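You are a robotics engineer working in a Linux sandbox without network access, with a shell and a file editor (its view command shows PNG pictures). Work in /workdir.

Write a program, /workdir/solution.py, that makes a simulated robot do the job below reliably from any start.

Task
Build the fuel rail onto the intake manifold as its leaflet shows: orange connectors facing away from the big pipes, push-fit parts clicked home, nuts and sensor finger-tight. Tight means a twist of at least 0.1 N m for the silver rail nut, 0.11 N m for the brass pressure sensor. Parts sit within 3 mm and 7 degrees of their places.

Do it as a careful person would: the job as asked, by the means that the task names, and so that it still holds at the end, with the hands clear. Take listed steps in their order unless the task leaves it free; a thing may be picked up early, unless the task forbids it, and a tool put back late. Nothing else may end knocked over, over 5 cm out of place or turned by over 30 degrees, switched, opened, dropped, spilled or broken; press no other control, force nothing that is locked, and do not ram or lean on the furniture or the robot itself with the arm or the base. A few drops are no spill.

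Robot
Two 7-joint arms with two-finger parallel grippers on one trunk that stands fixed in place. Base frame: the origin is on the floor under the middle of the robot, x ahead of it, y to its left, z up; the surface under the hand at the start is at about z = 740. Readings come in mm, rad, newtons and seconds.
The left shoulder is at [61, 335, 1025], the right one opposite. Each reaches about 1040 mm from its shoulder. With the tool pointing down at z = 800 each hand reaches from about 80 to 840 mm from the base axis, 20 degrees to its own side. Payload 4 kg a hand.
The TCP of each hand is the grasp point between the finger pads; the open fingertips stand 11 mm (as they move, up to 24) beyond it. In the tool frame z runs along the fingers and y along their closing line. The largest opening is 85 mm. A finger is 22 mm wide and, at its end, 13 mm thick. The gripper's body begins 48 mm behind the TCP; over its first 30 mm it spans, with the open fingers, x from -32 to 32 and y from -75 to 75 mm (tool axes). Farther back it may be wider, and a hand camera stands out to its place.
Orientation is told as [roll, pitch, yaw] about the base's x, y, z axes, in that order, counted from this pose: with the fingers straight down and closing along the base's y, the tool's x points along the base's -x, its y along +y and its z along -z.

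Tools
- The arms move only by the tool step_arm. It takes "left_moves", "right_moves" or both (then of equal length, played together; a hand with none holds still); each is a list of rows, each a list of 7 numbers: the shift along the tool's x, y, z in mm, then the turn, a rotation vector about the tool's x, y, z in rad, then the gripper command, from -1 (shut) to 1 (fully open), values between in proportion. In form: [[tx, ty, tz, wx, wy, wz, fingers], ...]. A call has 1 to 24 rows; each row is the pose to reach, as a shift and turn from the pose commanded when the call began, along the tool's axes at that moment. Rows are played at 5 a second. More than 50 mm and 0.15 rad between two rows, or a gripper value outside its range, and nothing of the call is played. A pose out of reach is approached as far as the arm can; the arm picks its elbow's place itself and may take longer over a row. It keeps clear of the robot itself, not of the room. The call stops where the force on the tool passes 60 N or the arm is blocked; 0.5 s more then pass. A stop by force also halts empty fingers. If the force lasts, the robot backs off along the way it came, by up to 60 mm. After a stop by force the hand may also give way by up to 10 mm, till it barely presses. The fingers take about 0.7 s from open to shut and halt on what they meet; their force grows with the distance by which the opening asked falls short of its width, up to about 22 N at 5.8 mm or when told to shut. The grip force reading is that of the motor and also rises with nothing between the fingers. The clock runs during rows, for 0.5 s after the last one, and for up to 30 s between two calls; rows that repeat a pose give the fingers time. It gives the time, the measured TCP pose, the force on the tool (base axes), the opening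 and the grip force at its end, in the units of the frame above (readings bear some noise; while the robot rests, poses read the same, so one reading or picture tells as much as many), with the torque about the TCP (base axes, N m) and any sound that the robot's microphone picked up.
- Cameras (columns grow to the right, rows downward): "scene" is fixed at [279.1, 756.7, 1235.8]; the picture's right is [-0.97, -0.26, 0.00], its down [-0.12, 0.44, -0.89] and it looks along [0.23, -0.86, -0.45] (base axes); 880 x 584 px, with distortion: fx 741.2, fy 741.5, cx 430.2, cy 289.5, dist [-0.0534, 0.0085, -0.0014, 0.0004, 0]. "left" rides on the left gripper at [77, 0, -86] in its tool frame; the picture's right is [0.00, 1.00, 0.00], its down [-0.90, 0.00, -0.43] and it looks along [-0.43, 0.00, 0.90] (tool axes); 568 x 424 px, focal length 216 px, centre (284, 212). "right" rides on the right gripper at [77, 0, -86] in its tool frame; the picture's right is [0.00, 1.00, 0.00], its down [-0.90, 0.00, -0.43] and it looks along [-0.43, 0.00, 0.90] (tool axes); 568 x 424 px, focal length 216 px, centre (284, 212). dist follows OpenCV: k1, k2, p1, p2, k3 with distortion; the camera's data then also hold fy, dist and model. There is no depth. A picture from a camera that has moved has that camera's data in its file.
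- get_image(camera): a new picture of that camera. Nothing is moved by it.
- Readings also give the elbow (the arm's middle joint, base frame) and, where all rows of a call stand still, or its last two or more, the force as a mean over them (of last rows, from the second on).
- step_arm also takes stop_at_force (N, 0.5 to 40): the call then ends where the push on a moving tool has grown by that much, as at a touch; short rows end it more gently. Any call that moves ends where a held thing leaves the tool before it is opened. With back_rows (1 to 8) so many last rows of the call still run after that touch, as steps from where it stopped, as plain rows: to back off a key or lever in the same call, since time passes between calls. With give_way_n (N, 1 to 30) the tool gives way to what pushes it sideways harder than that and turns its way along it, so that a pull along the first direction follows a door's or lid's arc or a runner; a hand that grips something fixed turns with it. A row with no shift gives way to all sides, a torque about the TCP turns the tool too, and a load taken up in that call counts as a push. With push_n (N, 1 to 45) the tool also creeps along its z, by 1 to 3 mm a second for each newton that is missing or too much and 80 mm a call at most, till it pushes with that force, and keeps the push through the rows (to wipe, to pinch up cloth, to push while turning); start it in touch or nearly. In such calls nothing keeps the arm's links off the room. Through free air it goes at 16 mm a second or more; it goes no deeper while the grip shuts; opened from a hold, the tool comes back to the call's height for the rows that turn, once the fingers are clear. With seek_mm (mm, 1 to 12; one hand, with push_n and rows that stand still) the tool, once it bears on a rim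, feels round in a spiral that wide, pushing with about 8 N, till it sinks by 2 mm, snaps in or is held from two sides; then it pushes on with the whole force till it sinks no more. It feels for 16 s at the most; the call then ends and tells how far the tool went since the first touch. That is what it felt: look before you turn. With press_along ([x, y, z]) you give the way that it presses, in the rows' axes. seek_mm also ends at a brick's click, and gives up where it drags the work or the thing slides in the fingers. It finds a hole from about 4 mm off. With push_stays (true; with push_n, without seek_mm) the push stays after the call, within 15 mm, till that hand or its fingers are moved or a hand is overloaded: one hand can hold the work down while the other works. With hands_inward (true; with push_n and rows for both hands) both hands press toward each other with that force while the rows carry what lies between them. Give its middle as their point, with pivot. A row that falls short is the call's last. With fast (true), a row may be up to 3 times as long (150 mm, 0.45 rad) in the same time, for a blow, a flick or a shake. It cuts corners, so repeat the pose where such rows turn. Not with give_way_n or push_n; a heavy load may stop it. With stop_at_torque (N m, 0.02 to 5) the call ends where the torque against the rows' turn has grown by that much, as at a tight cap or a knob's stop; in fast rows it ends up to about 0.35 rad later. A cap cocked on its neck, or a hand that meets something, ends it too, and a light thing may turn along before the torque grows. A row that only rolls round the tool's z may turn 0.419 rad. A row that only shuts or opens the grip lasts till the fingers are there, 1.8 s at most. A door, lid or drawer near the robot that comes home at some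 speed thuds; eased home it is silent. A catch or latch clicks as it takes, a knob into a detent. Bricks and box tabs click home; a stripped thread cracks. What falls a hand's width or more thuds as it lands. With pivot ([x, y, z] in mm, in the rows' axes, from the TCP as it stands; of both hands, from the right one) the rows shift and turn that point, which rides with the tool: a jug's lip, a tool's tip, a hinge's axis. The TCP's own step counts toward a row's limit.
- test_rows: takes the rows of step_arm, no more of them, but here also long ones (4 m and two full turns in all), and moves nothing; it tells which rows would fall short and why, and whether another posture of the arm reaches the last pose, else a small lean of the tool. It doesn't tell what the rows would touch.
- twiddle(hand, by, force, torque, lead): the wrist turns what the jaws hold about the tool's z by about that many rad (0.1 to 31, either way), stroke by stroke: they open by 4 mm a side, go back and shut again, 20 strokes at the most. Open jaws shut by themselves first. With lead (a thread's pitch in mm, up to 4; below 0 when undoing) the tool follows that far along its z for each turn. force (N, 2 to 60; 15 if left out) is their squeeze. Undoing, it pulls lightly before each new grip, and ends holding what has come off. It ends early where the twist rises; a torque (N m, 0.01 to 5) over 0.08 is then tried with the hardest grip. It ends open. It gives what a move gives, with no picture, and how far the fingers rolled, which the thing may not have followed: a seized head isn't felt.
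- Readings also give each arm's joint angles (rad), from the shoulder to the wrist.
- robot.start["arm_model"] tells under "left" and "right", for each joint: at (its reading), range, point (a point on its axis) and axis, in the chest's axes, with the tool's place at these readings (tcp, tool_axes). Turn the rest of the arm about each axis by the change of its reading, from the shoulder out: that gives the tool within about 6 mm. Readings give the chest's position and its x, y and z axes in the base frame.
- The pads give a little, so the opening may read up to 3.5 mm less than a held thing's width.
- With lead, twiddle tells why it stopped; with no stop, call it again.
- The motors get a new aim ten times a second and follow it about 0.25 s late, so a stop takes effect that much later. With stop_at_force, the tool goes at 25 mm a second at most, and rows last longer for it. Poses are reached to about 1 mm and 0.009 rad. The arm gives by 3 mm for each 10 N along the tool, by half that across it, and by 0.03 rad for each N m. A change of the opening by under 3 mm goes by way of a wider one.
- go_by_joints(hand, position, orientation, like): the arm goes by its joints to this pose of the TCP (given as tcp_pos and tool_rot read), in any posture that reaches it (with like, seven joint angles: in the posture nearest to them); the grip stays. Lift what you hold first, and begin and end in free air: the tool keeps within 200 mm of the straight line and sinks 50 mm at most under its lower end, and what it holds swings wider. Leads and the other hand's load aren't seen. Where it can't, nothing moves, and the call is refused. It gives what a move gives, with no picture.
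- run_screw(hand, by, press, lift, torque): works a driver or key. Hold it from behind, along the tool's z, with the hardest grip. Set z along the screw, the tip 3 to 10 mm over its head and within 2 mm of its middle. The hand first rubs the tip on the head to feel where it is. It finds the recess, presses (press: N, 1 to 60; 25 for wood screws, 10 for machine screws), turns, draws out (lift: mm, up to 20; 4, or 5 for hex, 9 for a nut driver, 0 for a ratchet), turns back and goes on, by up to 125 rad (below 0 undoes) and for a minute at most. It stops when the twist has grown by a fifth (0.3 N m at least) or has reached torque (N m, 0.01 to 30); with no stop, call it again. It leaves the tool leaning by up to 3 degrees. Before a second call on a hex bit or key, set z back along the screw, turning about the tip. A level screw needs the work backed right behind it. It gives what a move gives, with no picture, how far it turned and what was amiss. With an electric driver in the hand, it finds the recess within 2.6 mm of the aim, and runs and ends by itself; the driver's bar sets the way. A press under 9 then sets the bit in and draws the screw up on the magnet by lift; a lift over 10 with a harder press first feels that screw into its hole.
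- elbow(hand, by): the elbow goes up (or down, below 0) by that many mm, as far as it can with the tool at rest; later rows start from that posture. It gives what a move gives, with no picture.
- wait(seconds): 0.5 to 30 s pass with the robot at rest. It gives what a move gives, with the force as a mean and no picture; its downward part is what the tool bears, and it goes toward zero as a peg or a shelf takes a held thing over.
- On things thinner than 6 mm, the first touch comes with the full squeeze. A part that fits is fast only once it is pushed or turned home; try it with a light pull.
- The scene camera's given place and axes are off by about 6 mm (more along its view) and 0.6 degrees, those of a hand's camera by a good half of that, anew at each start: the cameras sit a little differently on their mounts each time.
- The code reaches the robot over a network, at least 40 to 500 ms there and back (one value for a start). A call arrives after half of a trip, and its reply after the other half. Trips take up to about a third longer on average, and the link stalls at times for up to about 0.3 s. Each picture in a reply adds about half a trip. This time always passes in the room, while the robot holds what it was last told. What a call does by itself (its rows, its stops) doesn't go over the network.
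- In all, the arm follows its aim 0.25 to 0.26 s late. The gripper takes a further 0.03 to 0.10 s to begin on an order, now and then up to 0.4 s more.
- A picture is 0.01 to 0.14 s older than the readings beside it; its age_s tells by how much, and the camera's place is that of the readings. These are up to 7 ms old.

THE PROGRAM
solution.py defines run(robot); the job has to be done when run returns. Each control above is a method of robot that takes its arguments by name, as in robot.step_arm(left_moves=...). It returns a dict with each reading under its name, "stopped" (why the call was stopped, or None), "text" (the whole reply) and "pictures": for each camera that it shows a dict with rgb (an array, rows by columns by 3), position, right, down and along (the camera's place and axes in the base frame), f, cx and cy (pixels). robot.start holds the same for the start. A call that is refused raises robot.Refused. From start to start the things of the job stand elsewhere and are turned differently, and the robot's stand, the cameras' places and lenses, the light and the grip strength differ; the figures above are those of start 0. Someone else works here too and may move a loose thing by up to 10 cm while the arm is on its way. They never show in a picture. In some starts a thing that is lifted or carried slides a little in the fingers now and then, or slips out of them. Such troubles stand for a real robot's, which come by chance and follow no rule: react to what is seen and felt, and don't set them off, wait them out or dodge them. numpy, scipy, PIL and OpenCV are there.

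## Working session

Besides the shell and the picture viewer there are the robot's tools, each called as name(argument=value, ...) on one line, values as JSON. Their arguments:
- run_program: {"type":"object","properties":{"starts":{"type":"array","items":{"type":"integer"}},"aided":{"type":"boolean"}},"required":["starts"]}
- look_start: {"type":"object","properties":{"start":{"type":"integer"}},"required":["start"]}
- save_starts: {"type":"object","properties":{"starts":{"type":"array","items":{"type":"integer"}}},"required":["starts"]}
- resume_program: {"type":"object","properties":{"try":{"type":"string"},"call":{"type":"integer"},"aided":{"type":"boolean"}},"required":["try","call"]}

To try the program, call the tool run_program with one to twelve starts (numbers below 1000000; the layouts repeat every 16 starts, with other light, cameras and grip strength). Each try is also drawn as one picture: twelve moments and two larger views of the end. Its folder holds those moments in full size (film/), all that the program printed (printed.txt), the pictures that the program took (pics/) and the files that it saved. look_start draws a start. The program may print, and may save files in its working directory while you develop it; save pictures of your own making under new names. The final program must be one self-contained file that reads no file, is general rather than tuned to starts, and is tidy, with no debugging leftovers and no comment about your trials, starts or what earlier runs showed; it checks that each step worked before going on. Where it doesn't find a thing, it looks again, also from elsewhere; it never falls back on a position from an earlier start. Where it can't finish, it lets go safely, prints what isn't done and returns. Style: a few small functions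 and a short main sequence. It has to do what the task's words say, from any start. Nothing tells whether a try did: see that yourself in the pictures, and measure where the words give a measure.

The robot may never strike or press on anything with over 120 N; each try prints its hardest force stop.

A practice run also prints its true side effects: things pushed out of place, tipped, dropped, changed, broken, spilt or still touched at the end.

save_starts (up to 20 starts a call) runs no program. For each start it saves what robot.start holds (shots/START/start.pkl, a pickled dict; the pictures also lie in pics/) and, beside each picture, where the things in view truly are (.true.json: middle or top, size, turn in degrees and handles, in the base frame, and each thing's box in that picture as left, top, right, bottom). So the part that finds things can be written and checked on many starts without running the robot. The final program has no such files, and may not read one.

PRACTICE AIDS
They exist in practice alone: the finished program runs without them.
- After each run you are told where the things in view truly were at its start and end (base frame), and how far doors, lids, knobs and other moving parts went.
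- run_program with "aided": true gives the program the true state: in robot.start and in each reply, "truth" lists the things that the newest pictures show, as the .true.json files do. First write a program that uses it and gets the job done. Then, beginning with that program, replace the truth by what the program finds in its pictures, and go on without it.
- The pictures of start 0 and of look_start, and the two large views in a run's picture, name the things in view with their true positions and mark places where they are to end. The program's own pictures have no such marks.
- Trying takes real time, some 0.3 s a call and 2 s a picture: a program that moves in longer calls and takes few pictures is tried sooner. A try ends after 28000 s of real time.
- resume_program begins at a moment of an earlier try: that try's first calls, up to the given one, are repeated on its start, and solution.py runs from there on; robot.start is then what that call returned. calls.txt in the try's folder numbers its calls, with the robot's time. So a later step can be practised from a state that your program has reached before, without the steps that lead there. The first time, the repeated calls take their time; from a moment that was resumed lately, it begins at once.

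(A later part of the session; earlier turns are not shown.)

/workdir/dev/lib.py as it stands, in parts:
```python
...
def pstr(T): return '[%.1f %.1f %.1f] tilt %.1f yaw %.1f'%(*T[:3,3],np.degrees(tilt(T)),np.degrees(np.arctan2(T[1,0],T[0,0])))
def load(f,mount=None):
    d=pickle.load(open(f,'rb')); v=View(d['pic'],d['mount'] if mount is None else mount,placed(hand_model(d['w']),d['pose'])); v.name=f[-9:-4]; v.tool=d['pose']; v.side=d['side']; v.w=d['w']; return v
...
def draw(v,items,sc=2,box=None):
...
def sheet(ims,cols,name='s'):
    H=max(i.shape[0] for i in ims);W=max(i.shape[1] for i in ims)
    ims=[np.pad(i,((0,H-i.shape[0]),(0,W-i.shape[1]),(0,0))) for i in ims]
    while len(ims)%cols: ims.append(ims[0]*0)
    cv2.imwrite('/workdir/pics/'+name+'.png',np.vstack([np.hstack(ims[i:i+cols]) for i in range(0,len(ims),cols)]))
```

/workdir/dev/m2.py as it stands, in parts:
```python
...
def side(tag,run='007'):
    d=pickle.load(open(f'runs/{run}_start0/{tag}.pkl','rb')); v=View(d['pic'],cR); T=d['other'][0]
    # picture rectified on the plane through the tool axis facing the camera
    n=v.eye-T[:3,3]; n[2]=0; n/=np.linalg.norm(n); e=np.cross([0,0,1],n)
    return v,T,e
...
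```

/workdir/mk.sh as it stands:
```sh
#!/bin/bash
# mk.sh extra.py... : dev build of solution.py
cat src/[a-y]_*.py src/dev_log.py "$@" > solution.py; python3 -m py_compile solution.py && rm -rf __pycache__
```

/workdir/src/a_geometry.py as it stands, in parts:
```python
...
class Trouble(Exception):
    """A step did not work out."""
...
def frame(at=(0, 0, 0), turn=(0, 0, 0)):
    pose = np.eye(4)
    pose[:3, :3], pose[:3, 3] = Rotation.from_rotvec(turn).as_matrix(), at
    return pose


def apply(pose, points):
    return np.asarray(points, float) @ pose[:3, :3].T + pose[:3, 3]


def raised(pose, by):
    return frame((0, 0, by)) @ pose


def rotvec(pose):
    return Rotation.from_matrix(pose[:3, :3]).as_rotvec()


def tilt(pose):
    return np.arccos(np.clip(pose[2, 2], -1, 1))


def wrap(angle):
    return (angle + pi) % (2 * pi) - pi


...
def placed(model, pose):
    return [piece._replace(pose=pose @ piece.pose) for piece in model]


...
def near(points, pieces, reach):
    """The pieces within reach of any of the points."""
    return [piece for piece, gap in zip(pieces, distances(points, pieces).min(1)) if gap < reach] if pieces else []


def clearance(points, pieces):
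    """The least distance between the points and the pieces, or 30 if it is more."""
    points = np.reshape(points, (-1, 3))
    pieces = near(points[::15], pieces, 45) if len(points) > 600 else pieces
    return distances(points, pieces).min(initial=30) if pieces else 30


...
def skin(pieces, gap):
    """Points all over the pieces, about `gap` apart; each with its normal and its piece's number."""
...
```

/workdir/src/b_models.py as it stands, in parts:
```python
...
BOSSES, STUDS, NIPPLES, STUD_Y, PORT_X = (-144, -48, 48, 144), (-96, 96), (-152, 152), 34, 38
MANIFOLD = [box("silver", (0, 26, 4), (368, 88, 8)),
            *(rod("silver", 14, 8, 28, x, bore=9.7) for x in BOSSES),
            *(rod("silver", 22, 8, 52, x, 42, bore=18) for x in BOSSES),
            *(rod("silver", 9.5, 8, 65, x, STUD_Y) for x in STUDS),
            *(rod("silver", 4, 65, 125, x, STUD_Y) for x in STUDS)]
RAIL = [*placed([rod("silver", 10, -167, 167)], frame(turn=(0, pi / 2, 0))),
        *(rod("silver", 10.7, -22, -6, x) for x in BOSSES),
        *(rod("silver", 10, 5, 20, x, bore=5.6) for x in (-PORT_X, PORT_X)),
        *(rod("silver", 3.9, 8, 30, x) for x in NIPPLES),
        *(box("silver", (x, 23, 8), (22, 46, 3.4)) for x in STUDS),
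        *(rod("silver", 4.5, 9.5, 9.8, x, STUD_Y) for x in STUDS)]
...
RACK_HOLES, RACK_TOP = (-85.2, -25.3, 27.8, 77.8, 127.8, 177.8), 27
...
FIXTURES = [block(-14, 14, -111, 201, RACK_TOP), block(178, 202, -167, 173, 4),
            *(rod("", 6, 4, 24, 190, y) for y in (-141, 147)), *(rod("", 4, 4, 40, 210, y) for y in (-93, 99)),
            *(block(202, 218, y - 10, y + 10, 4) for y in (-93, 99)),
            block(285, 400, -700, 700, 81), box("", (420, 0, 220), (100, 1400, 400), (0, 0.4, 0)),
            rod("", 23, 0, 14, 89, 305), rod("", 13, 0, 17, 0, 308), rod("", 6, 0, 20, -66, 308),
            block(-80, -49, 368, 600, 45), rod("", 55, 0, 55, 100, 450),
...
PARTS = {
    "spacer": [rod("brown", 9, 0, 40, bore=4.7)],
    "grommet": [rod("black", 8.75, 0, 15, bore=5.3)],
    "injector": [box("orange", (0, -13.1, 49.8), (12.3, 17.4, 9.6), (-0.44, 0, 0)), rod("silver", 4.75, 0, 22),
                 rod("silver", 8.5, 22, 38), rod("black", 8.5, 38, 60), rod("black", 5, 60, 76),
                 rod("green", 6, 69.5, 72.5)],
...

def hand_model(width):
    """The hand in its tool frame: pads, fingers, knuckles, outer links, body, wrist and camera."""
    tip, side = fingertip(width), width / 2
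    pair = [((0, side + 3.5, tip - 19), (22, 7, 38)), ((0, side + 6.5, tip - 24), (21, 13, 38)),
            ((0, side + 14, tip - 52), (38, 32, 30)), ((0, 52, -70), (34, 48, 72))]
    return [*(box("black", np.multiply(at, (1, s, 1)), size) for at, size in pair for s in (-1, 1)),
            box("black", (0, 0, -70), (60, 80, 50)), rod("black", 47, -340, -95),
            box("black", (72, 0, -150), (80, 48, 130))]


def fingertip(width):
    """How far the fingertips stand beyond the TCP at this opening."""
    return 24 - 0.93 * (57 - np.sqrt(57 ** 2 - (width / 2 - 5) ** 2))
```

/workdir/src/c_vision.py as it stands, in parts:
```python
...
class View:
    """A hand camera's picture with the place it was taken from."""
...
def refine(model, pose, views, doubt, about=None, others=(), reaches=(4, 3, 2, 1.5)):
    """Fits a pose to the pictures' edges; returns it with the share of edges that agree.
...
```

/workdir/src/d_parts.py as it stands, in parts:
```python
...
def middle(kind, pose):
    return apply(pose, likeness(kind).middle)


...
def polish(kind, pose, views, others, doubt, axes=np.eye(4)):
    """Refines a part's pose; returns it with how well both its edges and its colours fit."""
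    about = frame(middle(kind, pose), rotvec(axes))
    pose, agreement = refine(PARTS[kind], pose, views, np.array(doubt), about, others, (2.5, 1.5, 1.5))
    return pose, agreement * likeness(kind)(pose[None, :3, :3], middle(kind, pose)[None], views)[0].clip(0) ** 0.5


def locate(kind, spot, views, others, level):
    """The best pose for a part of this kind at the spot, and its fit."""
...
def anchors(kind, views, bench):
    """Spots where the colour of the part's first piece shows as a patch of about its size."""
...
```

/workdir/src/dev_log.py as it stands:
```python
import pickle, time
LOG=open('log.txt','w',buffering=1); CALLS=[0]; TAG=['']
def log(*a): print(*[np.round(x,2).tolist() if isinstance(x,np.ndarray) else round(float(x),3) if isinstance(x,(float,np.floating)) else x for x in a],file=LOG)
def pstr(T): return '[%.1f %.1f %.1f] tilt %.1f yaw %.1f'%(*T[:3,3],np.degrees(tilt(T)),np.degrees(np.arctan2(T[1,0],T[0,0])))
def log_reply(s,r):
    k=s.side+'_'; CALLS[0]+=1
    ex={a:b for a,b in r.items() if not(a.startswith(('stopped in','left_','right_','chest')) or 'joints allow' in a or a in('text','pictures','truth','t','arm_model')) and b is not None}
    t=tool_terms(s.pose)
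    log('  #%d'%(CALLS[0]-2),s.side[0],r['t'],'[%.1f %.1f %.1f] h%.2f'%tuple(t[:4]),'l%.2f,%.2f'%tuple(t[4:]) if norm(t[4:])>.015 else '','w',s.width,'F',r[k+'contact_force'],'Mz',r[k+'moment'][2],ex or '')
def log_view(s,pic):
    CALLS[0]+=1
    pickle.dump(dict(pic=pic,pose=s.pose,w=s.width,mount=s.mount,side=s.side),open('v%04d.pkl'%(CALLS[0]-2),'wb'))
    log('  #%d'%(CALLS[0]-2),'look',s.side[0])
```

```bash
cd /workdir; cat > src/e_arm.py <<'E'
# ---------------------------------------------------------------- the arms

def tool(at, heading, lean=(0, 0)):
    """A tool pose: fingers down, camera towards `heading`, then the wrist leant towards x and y."""
    return frame(at, (-lean[1], lean[0], 0)) @ frame(turn=(0, 0, heading)) @ frame(turn=(pi, 0, 0))


def tool_terms(pose):
    """The arguments of tool() for this pose, in one row."""
    lean = -pose[:2, 2] * (pi - tilt(pose)) / (norm(pose[:2, 2]) + 1e-12)
    camera = frame(turn=(lean[1], -lean[0], 0))[:3, :3] @ pose[:3, 0]
    return np.r_[pose[:3, 3], np.arctan2(camera[1], camera[0]), lean]


@cache
def hand_skin(width, gap=5):
    model = hand_model(width)
    return np.vstack([skin(model[:4], gap * 0.7), skin(model[4:], gap * 1.6)])[:, :3]


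class Arm:
    def __init__(self, robot, side):
        self.robot, self.side, self.sign = robot, side, 1 if side == "left" else -1
        self.shoulder = np.array([60, 335 * self.sign, 1025])
        self.home = tool((380, 490 * self.sign, 1060), 0)
        self.mount, self.opening = np.eye(4), 85
        self.note(robot.start)

    def note(self, reply, aim=None):
        """Takes in a reply. The aim that rows count from is drawn towards the pose measured."""
        def reading(name):
            return reply[f"{self.side}_{name}"]

        self.pose = frame(reading("tcp_pos"))
        turn = Rotation.from_euler("xyz", reading("tool_rot")) * Rotation.from_euler("y", pi)
        self.pose[:3, :3] = turn.as_matrix()
        self.width, self.wrist = reading("gripper_width"), reading("joint angles")[6]
        self.force = np.array(reading("contact_force"))
        if aim is None or reply["stopped"] or apart(aim, self.pose) > 3:
            self.aim = self.pose
        else:
            error = inv(aim) @ self.pose
            self.aim = aim @ frame(0.3 * error[:3, 3], 0.3 * rotvec(error))
        log_reply(self, reply)  #DEV
        return reply

    def bearing(self, pose):
        x, y, _ = apply(pose, (0, 0, -310)) - self.shoulder
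        return np.arctan2(y, x)

    def strain(self, pose):
        """How awkward a pose is for this arm; infinite if it is out of reach."""
        stretch, bearing = norm(apply(pose, (0, 0, -310)) - self.shoulder), self.bearing(pose)
        twist = abs(wrap(tool_terms(pose)[3] - bearing))
        if not 300 < stretch < 715 or twist > 2.5 or bearing * self.sign < -1.2:
            return np.inf
        return 0.04 * twist ** 2 + ((stretch - 480) / 400) ** 2

    def path(self, goals, step):
        """Tool terms from here through the goals in straight lines, turning the way the wrist allows."""
        def unwound(pose, middle):
            terms = tool_terms(pose)
            terms[3] = middle + wrap(terms[3] - middle)
            return terms

        path = [unwound(self.aim, self.bearing(self.aim) - self.sign * self.wrist)]
        for goal in goals:
            change = unwound(goal, self.bearing(goal)) - path[-1]
            count = int(max(norm(change[:3]) / step, (abs(change[3]) + norm(change[4:])) / 0.13)) + 1
            path += list(np.linspace(path[-1], path[-1] + change, count + 1)[1:])
        return [tool(terms[:3], terms[3], terms[4:]) for terms in path[1:]]

    def play(self, poses, **options):
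        steps = [inv(self.aim) @ pose for pose in poses]
        rows = [[*map(float, (*step[:3, 3], *rotvec(step), self.opening / 42.5 - 1))] for step in steps]
        return self.note(self.robot.step_arm(**{f"{self.side}_moves": rows}, **options), poses[-1])

    def go(self, *goals, step=45, **options):
        """Moves through the goals; returns why it stopped early, if it did."""
        path = self.path(goals, step)
        for first in range(0, len(path), 20):
            stopped = self.play(path[first:first + 20], **options)["stopped"]
            if stopped:
                return stopped

    def feel(self, goal, force, step=5):
        """Moves slowly till the push grows by this force; tells whether it did."""
        return bool(self.go(goal, step=step, stop_at_force=force))

    def travel(self, goal, solids, load=np.empty((0, 3))):
        """Goes up, across and down to the goal, as low as the solids allow for the hand and its load."""
        points = np.vstack([hand_skin(round(self.width), 9), load])
        for lift in (0, 20, 45, 70, 100, 140, 190):
            height = max(self.aim[2, 3], goal[2, 3]) + lift
            corners = [raised(pose, height - pose[2, 3]) for pose in (self.aim, goal)]
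            across = self.path(corners, 25)[len(self.path(corners[:1], 25)) - 1:]
            if all(clearance(apply(pose, points), solids) > 14 for pose in across):
                break
        stopped = self.go(corners[0], corners[0], corners[1], corners[1], goal)
        if stopped or apart(self.pose, goal) > 3:
            stopped = stopped or self.go(goal)
        if stopped or apart(self.pose, goal) > 3:
            raise Trouble(f"the {self.side} hand did not get through")

    def grip(self, opening):
        self.opening, aim = min(opening, 85), self.aim
        self.play([aim])
        self.aim = aim

    def look(self):
        picture = self.robot.get_image(camera=self.side)["pictures"][self.side]
        log_view(self, picture)  #DEV
        return View(picture, self.mount, placed(hand_model(self.width), self.pose))


E
cat > src/f_plan.py <<'E'
# ---------------------------------------------------------------- planning grasps

Thing = namedtuple("Thing", "kind pose")
Grasp = namedtuple("Grasp", "hold width cost")
Move = namedtuple("Move", "arm grasp goal")
TURNS = np.arange(24) * pi / 12
SPARE = 8


def grasps(thing):
    """The ways to take a thing as it lies; `hold` is the tool's pose in the thing's frame."""
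    for rank, (spot, width, depth, spins) in enumerate(GRIPS[thing.kind]):
        at, hand = thing.pose @ spot, hand_model(width)
        level = np.arctan2(at[2, 1], at[2, 0])
        turns = Rotation.from_euler("ZYX", list(product(spins or level + TURNS, TURNS, [pi])))
        for turn in turns:
            up = at[2, :3] @ turn.as_matrix()
            if abs(up[1]) > 0.3 or up[2] > -0.45:
                continue
            for shift in (0, -6, 6):
                hold = spot @ frame(turn=turn.as_rotvec()) @ frame((shift, 0, depth - fingertip(width)))
                if clearance(apply(inv(hold), body(thing.kind)), hand) > -0.7:
                    yield Grasp(hold, width, 0.3 * rank + np.arccos(-up[2].clip(-1)) + 2 * abs(up[1]) + 0.06 * abs(shift))


class Planner:
    """Finds grasps that keep the hand clear of the solids, both where a thing is and where it goes."""

    def __init__(self, arms, solids, level):
        self.arms, self.solids, self.level, self.gaps, self.picks = arms, solids, level, {}, {}

    def squeeze(self, pose, width):
        """The cost of the tightness around the open hand; infinite if it would touch."""
        key = (*np.round(pose[:3] * [20, 20, 20, 2]).flat, width)
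        if key not in self.gaps:
            points = apply(pose, hand_skin(width + SPARE))
            self.gaps[key] = clearance(points, self.solids) if points[:, 2].min() > self.level + 0.7 else 0
        return 0.15 * max(5 - self.gaps[key], 0) if self.gaps[key] > 0.4 else np.inf

    def move(self, thing, goals, upright=False):
        """The easiest move of the thing to one of the goals, or None. `upright` asks for a hand on its axis."""
        key = thing.pose.tobytes()
        if key not in self.picks:
            ways = [(grasp.cost + arm.strain(thing.pose @ grasp.hold), arm, grasp)
                    for grasp in grasps(thing) for arm in self.arms]
            self.picks[key] = sorted((way for way in ways if way[0] < np.inf), key=lambda way: way[0])
        best, least = None, np.inf
        for cost, arm, grasp in self.picks[key]:
            ends = np.array(goals) @ grasp.hold
            fit = (abs(ends[:, 2, 1]) < 0.3) & (ends[:, 2, 2] < -0.45)
            if cost >= least or not fit.any() or upright and norm(grasp.hold[:2, 2:]) > 0.01:
                continue
            cost += self.squeeze(thing.pose @ grasp.hold, grasp.width)
            places = [(cost + 0.5 * (pi - tilt(ends[k])) + 0.5 * arm.strain(raised(ends[k], 30)), k)
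                      for k in np.flatnonzero(fit)] if cost < least else []
            for total, k in sorted(places):
                if total < least and (total := total + self.squeeze(ends[k], grasp.width)) < least:
                    best, least = Move(arm, grasp, goals[k]), total
        return best


E
python3 - <<'E'
p='/workdir/src/b_models.py'; s=open(p).read()
s=s.replace('''def hand_model(width):''','''MODELS = {"manifold": MANIFOLD, "rail": RAIL, **PARTS}


def grip(height, width, depth=5, x=0, turn=(0, 0, 0), spins=()):
    """A round stretch for the pads: its frame, its width, and how far the tips reach past it."""
    return frame((x, 0, height), turn), width, depth, spins


GRIPS = {"spacer": [grip(28, 18), grip(18, 18)], "grommet": [grip(13.5, 18), grip(9, 18)], "cap": [grip(16, 16)],
         "nut": [grip(8.5, 15)], "damper": [grip(21, 34)], "sensor": [grip(28, 18), grip(16, 25)],
         "injector": [grip(50, 17), grip(30, 17), grip(38, 76, turn=(pi / 2, 0, 0), spins=(0, pi))],
         "rail": [grip(0, 20, 12, turn=(0, pi / 2, 0)), *(grip(16, 20, x=x) for x in (-PORT_X, PORT_X))]}


@cache
def body(kind):
    """Points all over a thing, in its own frame."""
    return skin(MODELS[kind], 3 if kind in PARTS else 6)[:, :3]


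def hand_model(width):''')
open(p,'w').write(s)
p='/workdir/src/a_geometry.py'; s=open(p).read()
s=s.replace('''def tilt(pose):''','''def apart(first, second):
    return norm(first[:3, 3] - second[:3, 3])


def tilt(pose):''')
open(p,'w').write(s)
E
cat > dev/p1.py <<'E'
exec(open('/workdir/dev/lib.py').read())
def log_reply(*a): pass
class R: start={f'{s}_{k}':v for s in('left','right') for k,v in dict(tcp_pos=(400,0,1000),tool_rot=(0,0,0),gripper_width=85,contact_force=(0,0,0),**{'joint angles':[0]*7}).items()}
arms=[Arm(R,'left'),Arm(R,'right')]
def spun(p,n=1): return [p@frame(turn=(0,0,a)) for a in TURNS[::n]]
def mstr(t,mv):
    if not mv: return 'NONE'
    a,b=t.pose@mv.grasp.hold,mv.goal@mv.grasp.hold
    return '%s w%d lean %.0f->%.0f c%.1f'%(mv.arm.side[0],mv.grasp.width,180-np.degrees(tilt(a)),180-np.degrees(tilt(b)),mv.grasp.cost)
for s in map(int,sys.argv[1:]):
    b,m,r,A=pickle.load(open('/workdir/dev/found%d.pkl'%s,'rb'))
    A=[Thing(k,p) for k,p,f in A if f>.35]
    for t in A+[Thing('rail',r)]:
        t0=time.time()
        sol=placed(FIXTURES,b)+placed(MANIFOLD,m)+sum([placed(MODELS[o.kind],o.pose) for o in A+[Thing('rail',r)] if o.pose is not t.pose],[])
        P=Planner(arms,sol,b[2,3])
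        seats=dict(spacer=[(x,34,65) for x in STUDS],grommet=[(x,0,21) for x in BOSSES],nut=[(x,34,130) for x in STUDS],damper=[(-38,0,110)],sensor=[(38,0,110)],cap=[(x,0,113) for x in NIPPLES],injector=[(x,0,14) for x in BOSSES],rail=[(0,0,99)])[t.kind]
        G=sum([spun(m@frame(p),24 if t.kind in('injector','rail') else 1) for p in seats],[])
        mv=P.move(t,G,t.kind in('nut','sensor','injector')); o=mstr(t,mv)
        if not mv and t.kind=='injector': o='rack '+mstr(t,P.move(t,sum([spun(b@frame((0,y,RACK_TOP-9)),2) for y in RACK_HOLES],[])))
        if len(sys.argv)==2 or 'NONE' in o: print(s,t.kind,pstr(inv(b)@t.pose),o,'%.1fs'%(time.time()-t0))
E
python3 dev/p1.py 0
```

```text
0 injector [61.1 200.8 8.6] tilt 89.9 yaw -168.7 rack l w17 lean 45->45 c1.4 1.1s
0 injector [-84.1 54.0 8.0] tilt 89.5 yaw 159.8 rack r w17 lean 29->60 c1.2 0.9s
0 injector [-101.8 146.6 8.0] tilt 89.5 yaw -160.2 rack NONE 0.5s
0 injector [271.4 45.1 7.5] tilt 88.9 yaw -15.5 rack NONE 0.5s
0 damper [-67.8 143.9 0.5] tilt 0.5 yaw 37.3 r w34 lean 0->0 c0.0 1.3s
0 sensor [-105.6 -221.4 -0.1] tilt 1.1 yaw -77.6 r w18 lean 1->0 c0.0 2.2s
0 spacer [45.1 -283.8 0.2] tilt 0.6 yaw -170.5 r w18 lean 1->0 c0.0 1.7s
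0 spacer [-73.7 -83.7 -0.1] tilt 1.2 yaw 19.6 r w18 lean 1->0 c0.0 1.8s
0 cap [24.6 77.3 -0.2] tilt 0.7 yaw -6.7 r w16 lean 1->0 c0.4 2.4s
0 cap [42.4 -5.9 -0.0] tilt 0.4 yaw -29.3 r w16 lean 0->0 c0.0 0.9s
0 grommet [-0.4 254.2 0.1] tilt 0.7 yaw 107.4 l w18 lean 1->0 c0.0 7.5s
0 grommet [-77.5 -10.3 0.2] tilt 0.8 yaw -54.8 r w18 lean 1->0 c0.0 8.9s
0 grommet [-54.8 194.7 0.2] tilt 0.6 yaw 48.1 l w18 lean 1->0 c0.0 9.8s
0 grommet [-3.6 -204.5 -0.1] tilt 0.4 yaw 2.3 r w18 lean 0->0 c0.0 7.1s
0 nut [-54.7 -201.0 0.1] tilt 0.3 yaw 145.6 r w15 lean 0->0 c0.0 0.8s
0 nut [76.6 -218.2 -0.1] tilt 0.6 yaw 55.5 r w15 lean 1->0 c0.0 0.7s
0 rail [189.6 2.9 33.7] tilt 0.2 yaw -90.0 l w20 lean 0->0 c0.0 2.6s
```

```bash
cd /workdir
cat > dev/mech.py <<'E'
import glob,os
SEATS=dict(spacer=[(x,34,65) for x in STUDS],grommet=[(x,0,21) for x in BOSSES],nut=[(x,34,109) for x in STUDS],damper=[(-38,0,110)],sensor=[(38,0,110)],cap=[(x,0,113) for x in NIPPLES],injector=[(x,0,14) for x in BOSSES],rail=[(0,0,99)])
def spun(p,n=1): return [p@frame(turn=(0,0,a)) for a in TURNS[::n]]
class W: pass
def boot(robot,state=None,s=0):
    W.robot=robot; W.arms=[Arm(robot,'left'),Arm(robot,'right')]
    if state:
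        d=pickle.load(open(state,'rb')); W.b,W.m,W.loose,W.fitted=d['w']; W.loose=[Thing(*t) for t in W.loose]; W.fitted=[Thing(*t) for t in W.fitted]; CALLS[0]=d['calls']; W.x=d.get('x')
        for a,(m,aim,o) in zip(W.arms,d['a']): a.mount,a.aim,a.opening=m,aim,o
        return
    W.b,W.m,r,A=pickle.load(open('/workdir/dev/found%d.pkl'%s,'rb')); W.fitted=[]; W.x=None
    W.loose=[Thing(k,frame((*p[:2,3],W.b[2,3])) if tilt(p)<.06 else p) for k,p,f in A]+[Thing('rail',r)]
    for f in sorted(glob.glob('/workdir/runs/0[01][90]_start%d/v*.pkl'%s)):
        d=pickle.load(open(f,'rb')); W.arms[d['side']=='right'].mount=d['mount']
    for a in W.arms[::-1]: a.go(a.home)
def save(tag):
    n=CALLS[0]-2; log('SAVE',tag,n)
    pickle.dump(dict(w=(W.b,W.m,[tuple(t) for t in W.loose],[tuple(t) for t in W.fitted]),a=[(a.mount,a.aim,a.opening) for a in W.arms],calls=CALLS[0],x=W.x),open('st_%s_%d.pkl'%(tag,n),'wb'))
def solids(without=None):
    return placed(FIXTURES,W.b)+placed(MANIFOLD,W.m)+sum([placed(MODELS[t.kind],t.pose) for t in W.loose if t is not without],[])+sum([placed(MODELS[t.kind],W.m@t.pose) for t in W.fitted],[])
def use(arm):
    for a in W.arms:
        if a is not arm and apart(a.pose,a.home)>10: a.travel(a.home,solids())
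def refit(v):
    m,ag=refine(MANIFOLD,W.m,[v],np.array([2,2,.2,.001,.001,.02]),others=v.hand[:8]+sum([placed(MODELS[t.kind],W.m@t.pose) for t in W.fitted],[]))
    log('manifold',(inv(W.m)@m)[:3,3],1000*rotvec(inv(W.m)@m)[2],ag); W.m=m
def take(t,mv):
    arm=mv.arm; use(arm); at=t.pose@mv.grasp.hold; log('TAKE',t.kind,pstr(t.pose),'w',mv.grasp.width)
    arm.grip(mv.grasp.width+SPARE); arm.travel(raised(at,45),solids()); arm.go(raised(at,22))
    if arm.feel(at,5): log('touch!')
    arm.grip(0); held=inv(arm.pose)@t.pose; nom=inv(mv.grasp.hold)
    nom[[0,2],3]=held[[0,2],3]; W.loose=[o for o in W.loose if o is not t]
    arm.go(raised(arm.aim,45),step=20)
    return nom
def inhand(arm,kind,held,v,doubt=(1,.3,1,.01,.1,.05)):
    p=arm.pose@held; mid=apply(arm.pose,(0,0,18))
    q,ag=refine(MODELS[kind],p,[v],np.array(doubt),frame(mid,rotvec(arm.pose)),v.hand[:8],(4,3,2,1.5))
    d=inv(arm.pose)@q@inv(held); log('inhand',apply(d,(0,0,18))-(0,0,18),np.degrees(rotvec(d)),ag); return inv(arm.pose)@q
PECKS=[(0,0),(0,0)]+[(r*np.cos(a),r*np.sin(a)) for r in(.9,1.7) for a in np.arange(6)*2.1+r]
def enter(arm,kind,held,seat,entry,base=None,force=3,bite=4):
    B=lambda: W.m if base is None else base
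    arm.travel(raised(B()@seat,entry+8)@inv(held),solids(),apply(held,body(kind)))
    v=arm.look()
    if base is None: refit(v)
    inhand(arm,kind,held,v)
    for dx,dy in PECKS:
        at=B()@frame((dx,dy,0))@seat
        arm.go(raised(at,entry+2)@inv(held))
        t=arm.feel(raised(at,entry-bite)@inv(held),force,1.5)
        e=inv(frame(rotvec(B())*0,rotvec(B())))[:3,:3]@((arm.pose@held)[:3,3]-(B()@seat)[:3,3]); log('peck',dx,dy,t,e)
        if not t or e[2]<entry-2.5: return at
        arm.go(raised(arm.aim,4))
    raise Trouble('no entry')
def let_go(arm,w,up=45):
    arm.grip(w+SPARE); arm.go(raised(arm.aim,up),step=15)
def fit_simple(kind,entry,force=6):
    t=[t for t in W.loose if t.kind==kind][0]
    free=[p for p in SEATS[kind] if not any(f.kind==kind and norm(f.pose[:3,3]-p)<5 for f in W.fitted)]
    mv=Planner(W.arms,solids(t),W.b[2,3]).move(t,sum([spun(W.m@frame(p)) for p in free],[]))
    seat=inv(W.m)@mv.goal; held=take(t,mv); arm=mv.arm
    at=enter(arm,kind,held,seat,entry)
    arm.feel(raised(at,-4)@inv(held),force); log('END',(inv(W.m)@arm.pose@held)[:3,3])
    let_go(arm,mv.grasp.width); W.fitted.append(Thing(kind,seat))
E
cat > dev/x7.py <<'E'
def run(robot):
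    boot(robot)
    for k in range(2): fit_simple('spacer',61)
    for k in range(4): fit_simple('grommet',7)
    save('a')
E
./mk.sh dev/mech.py dev/x7.py
```

```text
(no output)
```

run_program(starts=[0])

```text
start 0: the program crashed; ended at 167 s after 76 calls; force stops 0; side effects: none; picture: runs/012_start0/film.png
truly, at the start (base frame, mm): intake manifold middle [550.0, 1.0, 803.0], turned -90.0 degrees; fuel rail middle [643.0, 3.0, 778.0], turned -90.0 degrees; injector grommet middle [381.0, 195.0, 747.0], turned 130.0 degrees; injector grommet middle [358.0, -10.0, 747.0], turned -179.0 degrees; injector grommet middle [432.0, -204.0, 747.0], turned 174.0 degrees; injector grommet middle [435.0, 254.0, 747.0], turned 137.0 degrees; rail spacer middle [362.0, -83.0, 760.0], turned -148.0 degrees; rail spacer middle [480.0, -284.0, 760.0], turned -66.0 degrees; brass pressure sensor middle [330.0, -221.0, 760.0], turned 144.0 degrees; red pulse damper middle [368.0, 144.0, 757.0], turned -89.0 degrees; fuel injector middle [360.0, 92.0, 748.0], turned 178.0 degrees; fuel injector middle [495.0, 240.0, 748.0], turned -167.0 degrees; fuel injector middle [322.0, 183.0, 748.0], turned -150.0 degrees; fuel injector middle [699.0, 7.0, 748.0], turned 0.0 degrees; silver rail nut middle [381.0, -201.0, 745.0], turned 9.0 degrees; yellow dust cap middle [478.0, -6.0, 749.0], turned 65.0 degrees
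truly, at the end (base frame, mm): intake manifold middle [550.0, 1.0, 803.0], turned -90.0 degrees; fuel rail middle [643.0, 3.0, 778.0], turned -90.0 degrees; injector grommet middle [478.0, 97.0, 747.0], turned 113.0 degrees; injector grommet middle [526.0, -144.0, 768.0], turned 153.0 degrees; injector grommet middle [432.0, -204.0, 747.0], turned 174.0 degrees; injector grommet middle [523.0, 144.0, 768.0], turned 122.0 degrees; rail spacer middle [557.0, 97.0, 825.0], turned -117.0 degrees; brass pressure sensor middle [330.0, -221.0, 760.0], turned 144.0 degrees; red pulse damper middle [368.0, 144.0, 757.0], turned -89.0 degrees; fuel injector middle [360.0, 92.0, 748.0], turned 178.0 degrees; fuel injector middle [495.0, 240.0, 748.0], turned -167.0 degrees; fuel injector middle [322.0, 183.0, 748.0], turned -150.0 degrees; fuel injector middle [699.0, 7.0, 748.0], turned 0.0 degrees; silver rail nut middle [381.0, -201.0, 745.0], turned 9.0 degrees; yellow dust cap middle [478.0, -6.0, 749.0], turned 65.0 degrees; silver rail nut middle [512.0, -218.0, 745.0], turned -69.0 degrees
Traceback (most recent call last):
  File "solution.py", line 783, in run
    for k in range(4): fit_simple('grommet',7)
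                       ~~~~~~~~~~^^^^^^^^^^^^^
  File "solution.py", line 777, in fit_simple
    at=enter(arm,kind,held,seat,entry)
  File "solution.py", line 758, in enter
    arm.travel(raised(B()@seat,entry+8)@inv(held),solids(),apply(held,body(kind)))
    ~~~~~~~~~~^^^^^^^^^^^^^^^^^^^^^^^^^^^^^^^^^^^^^^^^^^^^^^^^^^^^^^^^^^^^^^^^^^^^
  File "solution.py", line 630, in travel
    raise Trouble(f"the {self.side} hand did not get through")
<run_path>.Trouble: the left hand did not get through
```

```bash
cd /workdir; cat > lg.sh <<'E'
#!/bin/bash
# lg.sh run [from] [width]: compact log
tail -n +${2:-1} runs/$1*/log.txt | sed -E "s/; the commanded pose[^\"']*//g; s/stopped in row ([0-9]+) \((left|right) hand\): the force on the tool changed by as much as was asked/STOP\1/; s/, 'stopped in row.*//; s/'stopped': //; s/ Mz -?0\.0[012]? / /; s/F \[-?[01]\.[0-9], -?[01]\.[0-9], -?[01]\.[0-9]\]//; s/, /,/g; s/  +/ /g" | cut -c1-${3:-260}
E
./lg.sh 012
```

```text
 #-1 l 0.0 [535.3 93.0 988.2] h3.14 w 85.0 
 #0 r 0.0 [481.2 -252.9 990.2] h3.14 w 85.4 
 #1 r 4.8 [399.8 -443.1 1046.8] h0.62 w 85.4 
 #2 r 6.5 [379.4 -491.6 1059.6] h0.00 w 85.4 Mz 0.03 
 #3 l 11.4 [410.8 410.5 1045.6] h-0.63 w 85.0 
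 #4 l 13.2 [380.9 489.6 1058.7] h0.00 w 85.0 
TAKE spacer [480.3 -283.6 740.0] tilt 0.0 yaw 0.0 w 18
 #5 r 16.7 [379.5 -491.1 1059.3] h0.00 w 26.2 Mz -0.03 
 #6 r 20.6 [478.6 -283.0 830.6] h0.00 w 26.2 
 #7 r 21.6 [479.5 -282.6 808.2] h0.01 w 26.2 
 #8 r 23.3 [481.1 -284.2 786.5] h0.00 w 26.2 
 #9 r 24.7 [481.1 -284.2 786.8] h-0.01 w 16.8 
 #10 r 26.1 [479.3 -283.8 832.8] h-0.00 w 16.8 
 #11 r 29.2 [559.7 -93.7 920.4] h0.53 w 16.8 
 #12 look r
manifold [0.06,0.38,-0.32] 0.652 0.827
inhand [-0.13,0.43,0.64] [-0.36,-0.63,-0.53] 0.661
 #13 r 30.9 [560.3 -94.9 913.9] h0.53 w 16.8 
 #14 r 32.5 [559.9 -94.4 906.6] h0.53 w 16.8 
peck 0 0 False [-0.59,0.36,55.55]
 #15 r 36.1 [559.9 -95.3 851.4] h0.53 w 16.8 {"STOP13's line,as far along as the tool got"}
END [95.95,34.16,65.35]
 #16 r 37.3 [559.9 -95.3 851.4] h0.53 w 25.8 
 #17 r 38.9 [561.1 -95.7 897.2] h0.53 w 25.8 
 #18 r 44.8 [380.0 -489.5 1062.8] h-0.00 w 25.8 Mz 0.04 
TAKE spacer [361.5 -83.5 740.0] tilt 0.0 yaw 0.0 w 18
 #19 l 46.4 [381.1 489.6 1059.3] h0.00 w 26.3 Mz -0.04 
 #20 l 51.2 [362.1 -81.6 907.1] h-1.05 w 26.3 
 #21 l 52.4 [362.8 -86.0 831.1] h-1.05 w 26.3 
 #22 l 53.3 [361.6 -84.9 808.0] h-1.05 w 26.3 
 #23 l 55.1 [362.7 -83.6 787.1] h-1.05 w 26.3 
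 #24 l 56.3 [362.8 -83.8 787.4] h-1.04 w 18.1 
 #25 l 57.7 [363.7 -82.7 832.5] h-1.04 w 18.1 
 #26 l 61.0 [558.6 97.0 920.3] h-0.51 w 18.1 
 #27 look l
manifold [0.21,-0.62,0.39] 0.455 0.778
inhand [-1.08,0.31,-0.22] [0.04,-0.52,-0.43] 0.643
 #28 l 62.7 [557.0 96.3 914.6] h-0.51 w 18.1 
 #29 l 64.3 [556.8 95.8 909.5] h-0.51 w 18.1 
peck 0 0 False [0.36,-0.47,57.47]
 #30 l 67.7 [557.6 96.7 851.2] h-0.51 w 18.1 F [-2.1,1.2,5.2] Mz -0.03 
END [-96.8,34.12,64.17]
 #31 l 69.3 [557.6 96.7 851.2] h-0.51 w 25.7 
 #32 l 70.9 [556.3 95.5 894.1] h-0.51 w 25.7 
TAKE grommet [434.8 254.4 740.0] tilt 0.0 yaw 0.0 w 18
 #33 l 79.5 [556.5 95.5 893.7] h-0.51 w 25.7 
 #34 l 82.7 [434.1 255.8 815.1] h-0.26 w 25.7 Mz -0.05 
 #35 l 83.7 [434.6 255.0 792.8] h-0.26 w 25.7 
 #36 l 85.4 [434.4 254.6 770.8] h-0.26 w 25.7 
 #37 l 86.8 [434.5 254.6 771.2] h-0.26 w 17.6 Mz -0.04 
 #38 l 88.2 [435.4 253.6 816.1] h-0.26 w 17.6 
 #39 l 90.6 [522.4 142.7 806.8] h-0.51 w 17.6 
 #40 look l
manifold [-0.17,0.5,0.03] 1.644 0.622
inhand [-0.36,-0.01,-0.18] [-0.01,-1.69,-0.01] 0.72
 #41 l 92.3 [521.9 144.3 800.5] h-0.51 w 17.6 Mz 0.05 
 #42 l 93.9 [522.1 145.0 794.3] h-0.51 w 17.6 
peck 0 0 False [-0.72,0.04,2.37]
 #43 l 95.3 [522.5 143.8 792.4] h-0.51 w 17.6 {"STOP2's line,as far along as the tool got"}
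END [-143.44,0.13,21.47]
 #44 l 96.5 [522.6 143.9 792.4] h-0.51 w 26.0 
 #45 l 98.1 [521.6 145.3 838.7] h-0.51 w 26.0 Mz -0.03 
 #46 l 110.0 [377.9 491.2 1058.0] h0.00 w 26.0 Mz 0.03 
 #47 l 111.0 [380.9 489.7 1060.2] h0.00 w 26.0 
TAKE grommet [357.7 -10.1 740.0] tilt 0.0 yaw 0.0 w 18
 #48 r 112.0 [380.3 -489.5 1062.6] h0.00 w 25.8 
 #49 r 117.0 [357.5 -13.3 818.7] h0.79 w 25.8 
 #50 r 118.0 [358.2 -9.1 816.8] h0.79 w 25.8 
 #51 r 118.9 [357.5 -7.6 793.5] h0.78 w 25.8 
 #52 r 120.7 [356.7 -9.0 771.3] h0.79 w 25.8 
 #53 r 121.9 [356.8 -8.9 771.7] h0.79 w 17.5 Mz -0.04 
 #54 r 123.3 [358.7 -9.3 815.7] h0.78 w 17.5 
 #55 r 126.0 [527.5 -143.6 807.7] h0.28 w 17.5 
 #56 look r
manifold [-0.45,-0.27,-0.61] -1.186 0.715
inhand [-0.55,-0.46,0.13] [0.07,-0.81,0.24] 0.791
 #57 r 127.6 [526.0 -142.7 799.8] h0.27 w 17.5 
 #58 r 129.2 [525.6 -143.0 798.0] h0.27 w 17.5 {"STOP4's line,as far along as the tool got"}
peck 0 0 True [-0.25,0.1,6.36]
 #59 r 130.2 [526.3 -142.5 801.7] h0.27 w 17.5 
 #60 r 131.2 [525.1 -142.9 800.4] h0.27 w 17.5 
 #61 r 132.8 [525.3 -142.8 798.2] h0.27 w 17.5 {"STOP4's line,as far along as the tool got"}
peck 0 0 True [-0.39,-0.42,6.56]
 #62 r 133.8 [524.0 -142.5 801.9] h0.27 w 17.5 Mz 0.03 
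 #63 r 134.8 [526.2 -143.5 801.0] h0.27 w 17.5 
 #64 r 136.6 [526.2 -144.2 794.1] h0.27 w 17.5 
peck 0.559 0.705 False [0.68,0.65,2.46]
 #65 r 137.9 [526.2 -143.9 792.7] h0.27 w 17.5 Mz 0.03 {"STOP2's line,as far along as the tool got"}
END [144.43,0.7,22.06]
 #66 r 139.1 [526.2 -143.9 792.7] h0.27 w 25.6 
 #67 r 140.7 [526.2 -143.4 837.4] h0.27 w 25.6 Mz -0.03 
 #68 r 152.1 [382.8 -490.4 1063.1] h0.01 w 25.6 
 #69 r 153.1 [380.0 -490.0 1059.2] h-0.00 w 25.6 Mz 0.03 
TAKE grommet [380.4 194.9 740.0] tilt 0.0 yaw 0.0 w 18
 #70 l 154.1 [380.8 489.7 1060.1] h0.00 w 26.0 Mz 0.03 
 #71 l 158.1 [381.8 195.0 814.9] h-0.52 w 26.0 Mz 0.03 
 #72 l 159.1 [380.1 196.0 793.8] h-0.52 w 25.8 
 #73 l 160.9 [379.6 195.6 772.5] h-0.52 w 25.8 Mz -0.03 
 #74 l 162.1 [379.7 195.5 772.9] h-0.52 w 18.0 
 #75 l 163.4 [380.2 194.5 816.8] h-0.52 w 18.0 
 #76 l 166.7 [520.5 49.4 809.2] h0.27 w 0.0 {'stopped in row 11 (left hand): the held thing left the tool'}
```

```bash
cd /workdir; python3 - <<'E'
p='/workdir/src/e_arm.py'; s=open(p).read()
s=s.replace('''or reply["stopped"] or apart(aim, self.pose) > 3:''','''or reply["stopped"] or "out of reach" in reply["text"] or apart(aim, self.pose) > 6:''')
s=s.replace("corners[1], corners[1], goal)","corners[1], corners[1], goal, goal)")
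open(p,'w').write(s)
E
cat >> dev/mech.py <<'E'
def refind(arm,kind,spot):
    arm.grip(85); vs=[]
    for d in((-60,-70),(-60,70),(40,0)):
        arm.travel(tool((spot[0]+d[0],spot[1]+d[1],W.b[2,3]+180),0),solids()); vs.append(arm.look())
    S=solids(); A=[a for a in anchors(kind,vs,W.b) if clearance(a,S)>1 and norm(a[:2]-spot[:2])<200][:8]
    p,f=max((locate(kind,a,vs,S,W.b[2,3]) for a in A),key=lambda x:x[1]); log('refound',pstr(p),f); W.loose.insert(0,Thing(kind,p))
def examine(arm,t,heading):
    use(arm); arm.grip(85); vs=[]; c=middle(t.kind,t.pose); S=solids(); pts=hand_skin(85,9)
    for d in((0,-55),(0,55),(-35,0)):
        g=tool((c[0],c[1],c[2]+60),heading)@frame((*d,0))
        while clearance(apply(g,pts),S)<12: g=raised(g,15)
        arm.travel(g,S); vs.append(arm.look())
    p,f=polish(t.kind,t.pose,vs,near(c,solids(t),100),(2,2,2,.15,.15,.3)); log('examine',pstr(t.pose),'->',pstr(p),f)
    n=Thing(t.kind,p); W.loose=[n if o is t else o for o in W.loose]; return n
def robust(f,kind,*a):
    for _ in range(3):
        try: f(kind,*a); save(kind); return
        except Trouble as e:
            log('TROUBLE',e); arm=max(W.arms,key=lambda a:apart(a.pose,a.home))
            if arm.width>3: raise
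            refind(arm,kind,arm.pose[:3,3])
def stand(kind,k):
    t=[t for t in W.loose if t.kind==kind and tilt(t.pose)>1][k]
    free=[y for y in RACK_HOLES if clearance(apply(W.b,(0,y,45)),solids(t))>12]
    mv=Planner(W.arms,solids(t),W.b[2,3]).move(t,sum([spun(W.b@frame((0,y,RACK_TOP-9)),2) for y in free],[]))
    seat=inv(W.b)@mv.goal; held=take(t,mv); arm=mv.arm
    at=enter(arm,kind,held,seat,9,W.b,bite=9)
    let_go(arm,mv.grasp.width,70); W.loose.append(Thing(kind,raised(mv.goal,-14)))
def fit_injector(kind):
    t=[t for t in W.loose if t.kind==kind and tilt(t.pose)<1][0]
    t=examine(W.arms[int(t.pose[1,3]<0)],t,0)
    free=[p for p in SEATS[kind] if not any(f.kind==kind and norm(f.pose[:3,3]-p)<5 for f in W.fitted)]
    mv=Planner(W.arms,solids(t),W.b[2,3]).move(t,[W.m@frame(p) for p in free],True)
    seat=inv(W.m)@mv.goal; held=take(t,mv); arm=mv.arm
    at=enter(arm,kind,held,seat,22)
    for F in(6,15,30):
        arm.feel(raised(at,-6)@inv(held),F,2); log('END',F,(inv(W.m)@arm.pose@held)[:3,3])
    inhand(arm,kind,held,arm.look(),(1,.3,5,.01,.1,.05))
    let_go(arm,mv.grasp.width); W.fitted.append(Thing(kind,seat)); check(arm,kind,seat)
def check(arm,kind,seat):
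    v=arm.look(); p,f=polish(kind,W.m@seat,[v],placed(MANIFOLD,W.m),(.3,.3,3,.03,.03,.2)); log('CHECK',pstr(inv(W.m)@p),f)
E
cat > dev/x7.py <<'E'
def run(robot):
    boot(robot)
    for k in range(2): robust(fit_simple,'spacer',61)
    for k in range(4): robust(fit_simple,'grommet',7)
    log('MARK')
    robust(stand,'injector',0)
    robust(fit_injector,'injector')
E
./mk.sh dev/mech.py dev/x7.py
```

```text
(no output)
```

run_program(starts=[0])

```text
start 0: the program ran to its end; ended at 291 s after 145 calls; force stops 0; side effects: none; picture: runs/013_start0/film.png
truly, at the start (base frame, mm): intake manifold middle [550.0, 1.0, 803.0], turned -90.0 degrees; fuel rail middle [643.0, 3.0, 778.0], turned -90.0 degrees; injector grommet middle [381.0, 195.0, 747.0], turned 130.0 degrees; injector grommet middle [358.0, -10.0, 747.0], turned -179.0 degrees; injector grommet middle [432.0, -204.0, 747.0], turned 174.0 degrees; injector grommet middle [435.0, 254.0, 747.0], turned 137.0 degrees; rail spacer middle [362.0, -83.0, 760.0], turned -148.0 degrees; rail spacer middle [480.0, -284.0, 760.0], turned -66.0 degrees; brass pressure sensor middle [330.0, -221.0, 760.0], turned 144.0 degrees; red pulse damper middle [368.0, 144.0, 757.0], turned -89.0 degrees; fuel injector middle [360.0, 92.0, 748.0], turned 178.0 degrees; fuel injector middle [495.0, 240.0, 748.0], turned -167.0 degrees; fuel injector middle [322.0, 183.0, 748.0], turned -150.0 degrees; fuel injector middle [699.0, 7.0, 748.0], turned 0.0 degrees; silver rail nut middle [381.0, -201.0, 745.0], turned 9.0 degrees; yellow dust cap middle [478.0, -6.0, 749.0], turned 65.0 degrees
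truly, at the end (base frame, mm): intake manifold middle [550.0, 1.0, 803.0], turned -90.0 degrees; fuel rail middle [643.0, 3.0, 778.0], turned -90.0 degrees; injector grommet middle [524.0, 48.0, 768.0], turned 176.0 degrees; injector grommet middle [525.0, -143.0, 768.0], turned 153.0 degrees; injector grommet middle [524.0, -47.0, 768.0], turned 144.0 degrees; injector grommet middle [523.0, 145.0, 768.0], turned 125.0 degrees; rail spacer middle [557.0, 97.0, 825.0], turned -117.0 degrees; rail spacer middle [559.0, -95.0, 825.0], turned -36.0 degrees; brass pressure sensor middle [330.0, -221.0, 760.0], turned 144.0 degrees; red pulse damper middle [368.0, 144.0, 757.0], turned -89.0 degrees; fuel injector middle [360.0, 92.0, 748.0], turned 178.0 degrees; fuel injector middle [518.0, 139.0, 792.0], turned -46.0 degrees; fuel injector middle [322.0, 183.0, 748.0], turned -150.0 degrees; fuel injector middle [699.0, 7.0, 748.0], turned 0.0 degrees; silver rail nut middle [381.0, -201.0, 745.0], turned 9.0 degrees; yellow dust cap middle [478.0, -6.0, 749.0], turned 65.0 degrees
```

```bash
cd /workdir; ./lg.sh 013 | sed '/MARK/q' | grep -E "^(peck|END|TROUBLE|refound|SAVE)|left the tool" | tr '\n' ';'; ./lg.sh 013 | sed -n '/MARK/,$p'; ls runs/013_start0/v*.pkl | tail -7
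```

```text
peck 0 0 True [-0.15,0.95,59.82];peck 0 0 False [0.1,0.87,57.11];END [96.27,33.94,65.52];SAVE spacer 20;peck 0 0 False [0.75,0.72,56.37];END [-95.96,34.19,64.77];SAVE spacer 36;peck 0 0 False [0.06,-0.36,3.32];END [-144.11,-0.7,20.92];SAVE grommet 50;peck 0 0 False [-0.3,0.18,2.81];END [143.9,0.58,21.91];SAVE grommet 65;peck 0 0 False [0.04,0.09,2.31];END [-47.79,-0.01,20.81];SAVE grommet 79;peck 0 0 False [-0.06,-0.09,3.21];END [47.75,0.21,21.51];SAVE grommet 93;MARK
 #94 r 206.0 [382.7 -490.6 1062.2] h0.00 w 26.0 
 #95 r 207.0 [381.7 -489.9 1061.1] h0.00 w 26.0 
TAKE injector [496.3 201.0 748.6] tilt 89.9 yaw -168.7 w 17
 #96 l 208.5 [379.6 489.2 1060.8] h0.00 w 24.8 
 #97 l 213.4 [486.6 238.6 1062.2] h-1.33 l-0.19,0.77 w 24.8 Mz -0.03 
 #98 l 215.6 [487.1 238.1 811.7] h-1.33 l-0.18,0.76 w 24.8 
 #99 l 216.6 [487.1 238.7 788.9] h-1.33 l-0.18,0.76 w 24.8 
 #100 l 218.3 [487.5 239.6 766.6] h-1.33 l-0.18,0.76 w 24.8 
 #101 l 219.7 [487.3 239.4 766.9] h-1.32 l-0.19,0.76 w 17.2 
 #102 l 221.1 [486.4 239.9 811.9] h-1.32 l-0.19,0.76 w 17.2 Mz 0.04 
 #103 l 226.0 [454.1 203.1 834.4] h0.50 l0.28,0.68 w 17.0 
 #104 l 228.4 [442.9 192.4 813.7] h1.01 l0.42,0.67 w 17.0 
 #105 look l
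inhand [-1.27,0.11,-0.34] [0.06,1.46,-2.7] 0.737
 #106 l 229.9 [444.4 192.5 808.4] h1.01 l0.42,0.67 w 17.0 
 #107 l 232.3 [445.5 193.0 797.5] h1.01 l0.42,0.66 w 17.0 
peck 0 0 False [0.6,-0.26,0.0]
 #108 l 233.5 [445.4 193.0 797.6] h1.01 l0.42,0.66 w 24.4 
 #109 l 235.3 [446.1 193.2 867.4] h1.01 l0.42,0.66 w 24.4 
SAVE injector 109
 #110 l 236.9 [446.1 193.2 867.1] h1.01 l0.42,0.66 w 85.2 
 #111 l 242.4 [434.8 233.2 857.1] h0.00 w 85.2 
 #112 look l
 #113 l 245.3 [434.4 121.9 857.2] h0.00 w 85.2 Mz -0.03 
 #114 look l
 #115 l 248.1 [400.2 178.8 841.2] h-0.00 w 85.2 
 #116 look l
examine [435.2 178.0 744.0] tilt 0.0 yaw -120.0 -> [433.7 176.8 745.5] tilt 0.9 yaw -122.5 0.356
TAKE injector [433.7 176.8 745.5] tilt 0.9 yaw -122.5 w 17
 #117 l 251.8 [400.4 178.7 841.3] h-0.00 w 25.1 
 #118 l 254.6 [435.1 177.3 859.7] h-0.61 w 25.1 
 #119 l 255.7 [436.0 177.9 835.9] h-0.61 w 25.1 
 #120 l 257.4 [434.3 176.9 826.2] h-0.61 l0.02,0.00 w 25.1 F [-1.1,1.0,2.9] {"STOP5's line,as far along as the tool got"}
touch!
 #121 l 258.6 [434.1 176.7 827.0] h-0.61 l0.02,0.01 w 17.1 F [-0.7,-0.8,2.2] Mz 0.04 
 #122 l 260.0 [436.1 177.5 870.5] h-0.61 l0.02,0.00 w 17.1 
 #123 l 262.8 [521.9 144.6 865.4] h-0.04 w 17.1 
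 #124 look l
manifold [0.76,-0.16,0.1] -0.232 0.805
inhand [-0.64,0.23,0.31] [1.77,0.38,-2.39] 0.701
 #125 l 264.5 [521.5 144.1 859.1] h-0.04 w 17.1 
 #126 l 266.0 [521.9 144.0 857.6] h-0.04 w 17.1 {"STOP4's line,as far along as the tool got"}
peck 0 0 True [0.04,0.26,22.8]
 #127 l 267.0 [521.7 143.9 861.5] h-0.04 w 17.1 Mz -0.03 
 #128 l 268.0 [522.0 144.0 859.0] h-0.04 w 17.1 
 #129 l 269.7 [522.1 144.5 857.3] h-0.04 w 17.1 {"STOP5's line,as far along as the tool got"}
peck 0 0 True [-0.33,-0.28,22.5]
 #130 l 270.6 [521.5 144.3 860.6] h-0.04 w 17.1 
 #131 l 271.6 [522.4 143.7 858.9] h-0.03 w 16.5 
 #132 l 273.1 [522.7 143.6 857.6] h-0.03 w 16.5 {"STOP3's line,as far along as the tool got"}
peck 0.559 0.705 True [0.44,0.98,22.8]
 #133 l 274.1 [522.6 143.4 860.4] h-0.03 w 16.5 
 #134 l 275.1 [522.5 144.8 858.8] h-0.03 w 16.5 Mz 0.03 
 #135 l 276.8 [522.2 144.7 857.6] h-0.03 w 16.5 {"STOP5's line,as far along as the tool got"}
peck -0.891 0.127 True [-0.67,0.49,22.8]
 #136 l 277.7 [521.6 144.5 861.7] h-0.03 w 16.5 
 #137 l 278.7 [521.3 143.0 858.0] h-0.03 w 16.5 
 #138 l 280.3 [520.6 143.5 853.1] h-0.03 w 16.5 
peck 0.34 -0.833 False [0.73,-1.78,18.3]
 #139 l 283.6 [520.9 143.3 835.9] h-0.04 w 16.5 Mz -0.04 {"STOP12's line,as far along as the tool got"}
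END 6 [-142.9,-1.3,15.1]
 #140 l 285.1 [521.4 143.1 835.7] h-0.04 w 16.5 F [-1.9,-0.3,13.8] 
END 15 [-143.09,-0.38,14.9]
 #141 l 286.7 [522.7 142.4 835.5] h-0.04 w 16.5 F [-3.0,0.6,25.9] Mz 0.03 
END 30 [-141.97,0.89,14.7]
 #142 look l
inhand [-0.96,0.05,0.16] [1.42,-0.76,-1.36] 0.667
 #143 l 288.9 [523.3 142.3 834.9] h-0.04 w 24.9 
 #144 l 290.5 [520.2 144.9 866.7] h-0.04 w 24.4 
 #145 look l
CHECK [-144.8 -0.0 14.5] tilt 0.1 yaw 1.9 0.405
SAVE injector 145
runs/013_start0/v0105.pkl
runs/013_start0/v0112.pkl
runs/013_start0/v0114.pkl
runs/013_start0/v0116.pkl
runs/013_start0/v0124.pkl
runs/013_start0/v0142.pkl
runs/013_start0/v0145.pkl
```

```bash
cd /workdir; cat > dev/v.py <<'E'
exec(open('/workdir/dev/lib.py').read())
# v.py run scale cols n[@half] ... : crops round the fingertips (or @x,y,z,half)
d=glob.glob('/workdir/runs/'+sys.argv[1]+'*')[0]; sc=float(sys.argv[2]); ims=[]
for a in sys.argv[4:]:
    n,_,c=a.partition('@'); v=load(d+'/v%04d.pkl'%int(n)); c=list(map(float,c.split(','))) if c else None
    ims.append(draw(v,[],sc,None if not c else (apply(v.tool,(0,0,35)) if len(c)==1 else c[:3],c[-1])))
sheet(ims,int(sys.argv[3]))
E
python3 dev/v.py 013 2.2 4 105@70 112@434,178,790,70 114@434,178,790,70 116@434,178,790,70 124@70 142@70 145@523,144,790,70
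```

```text
(no output)
```

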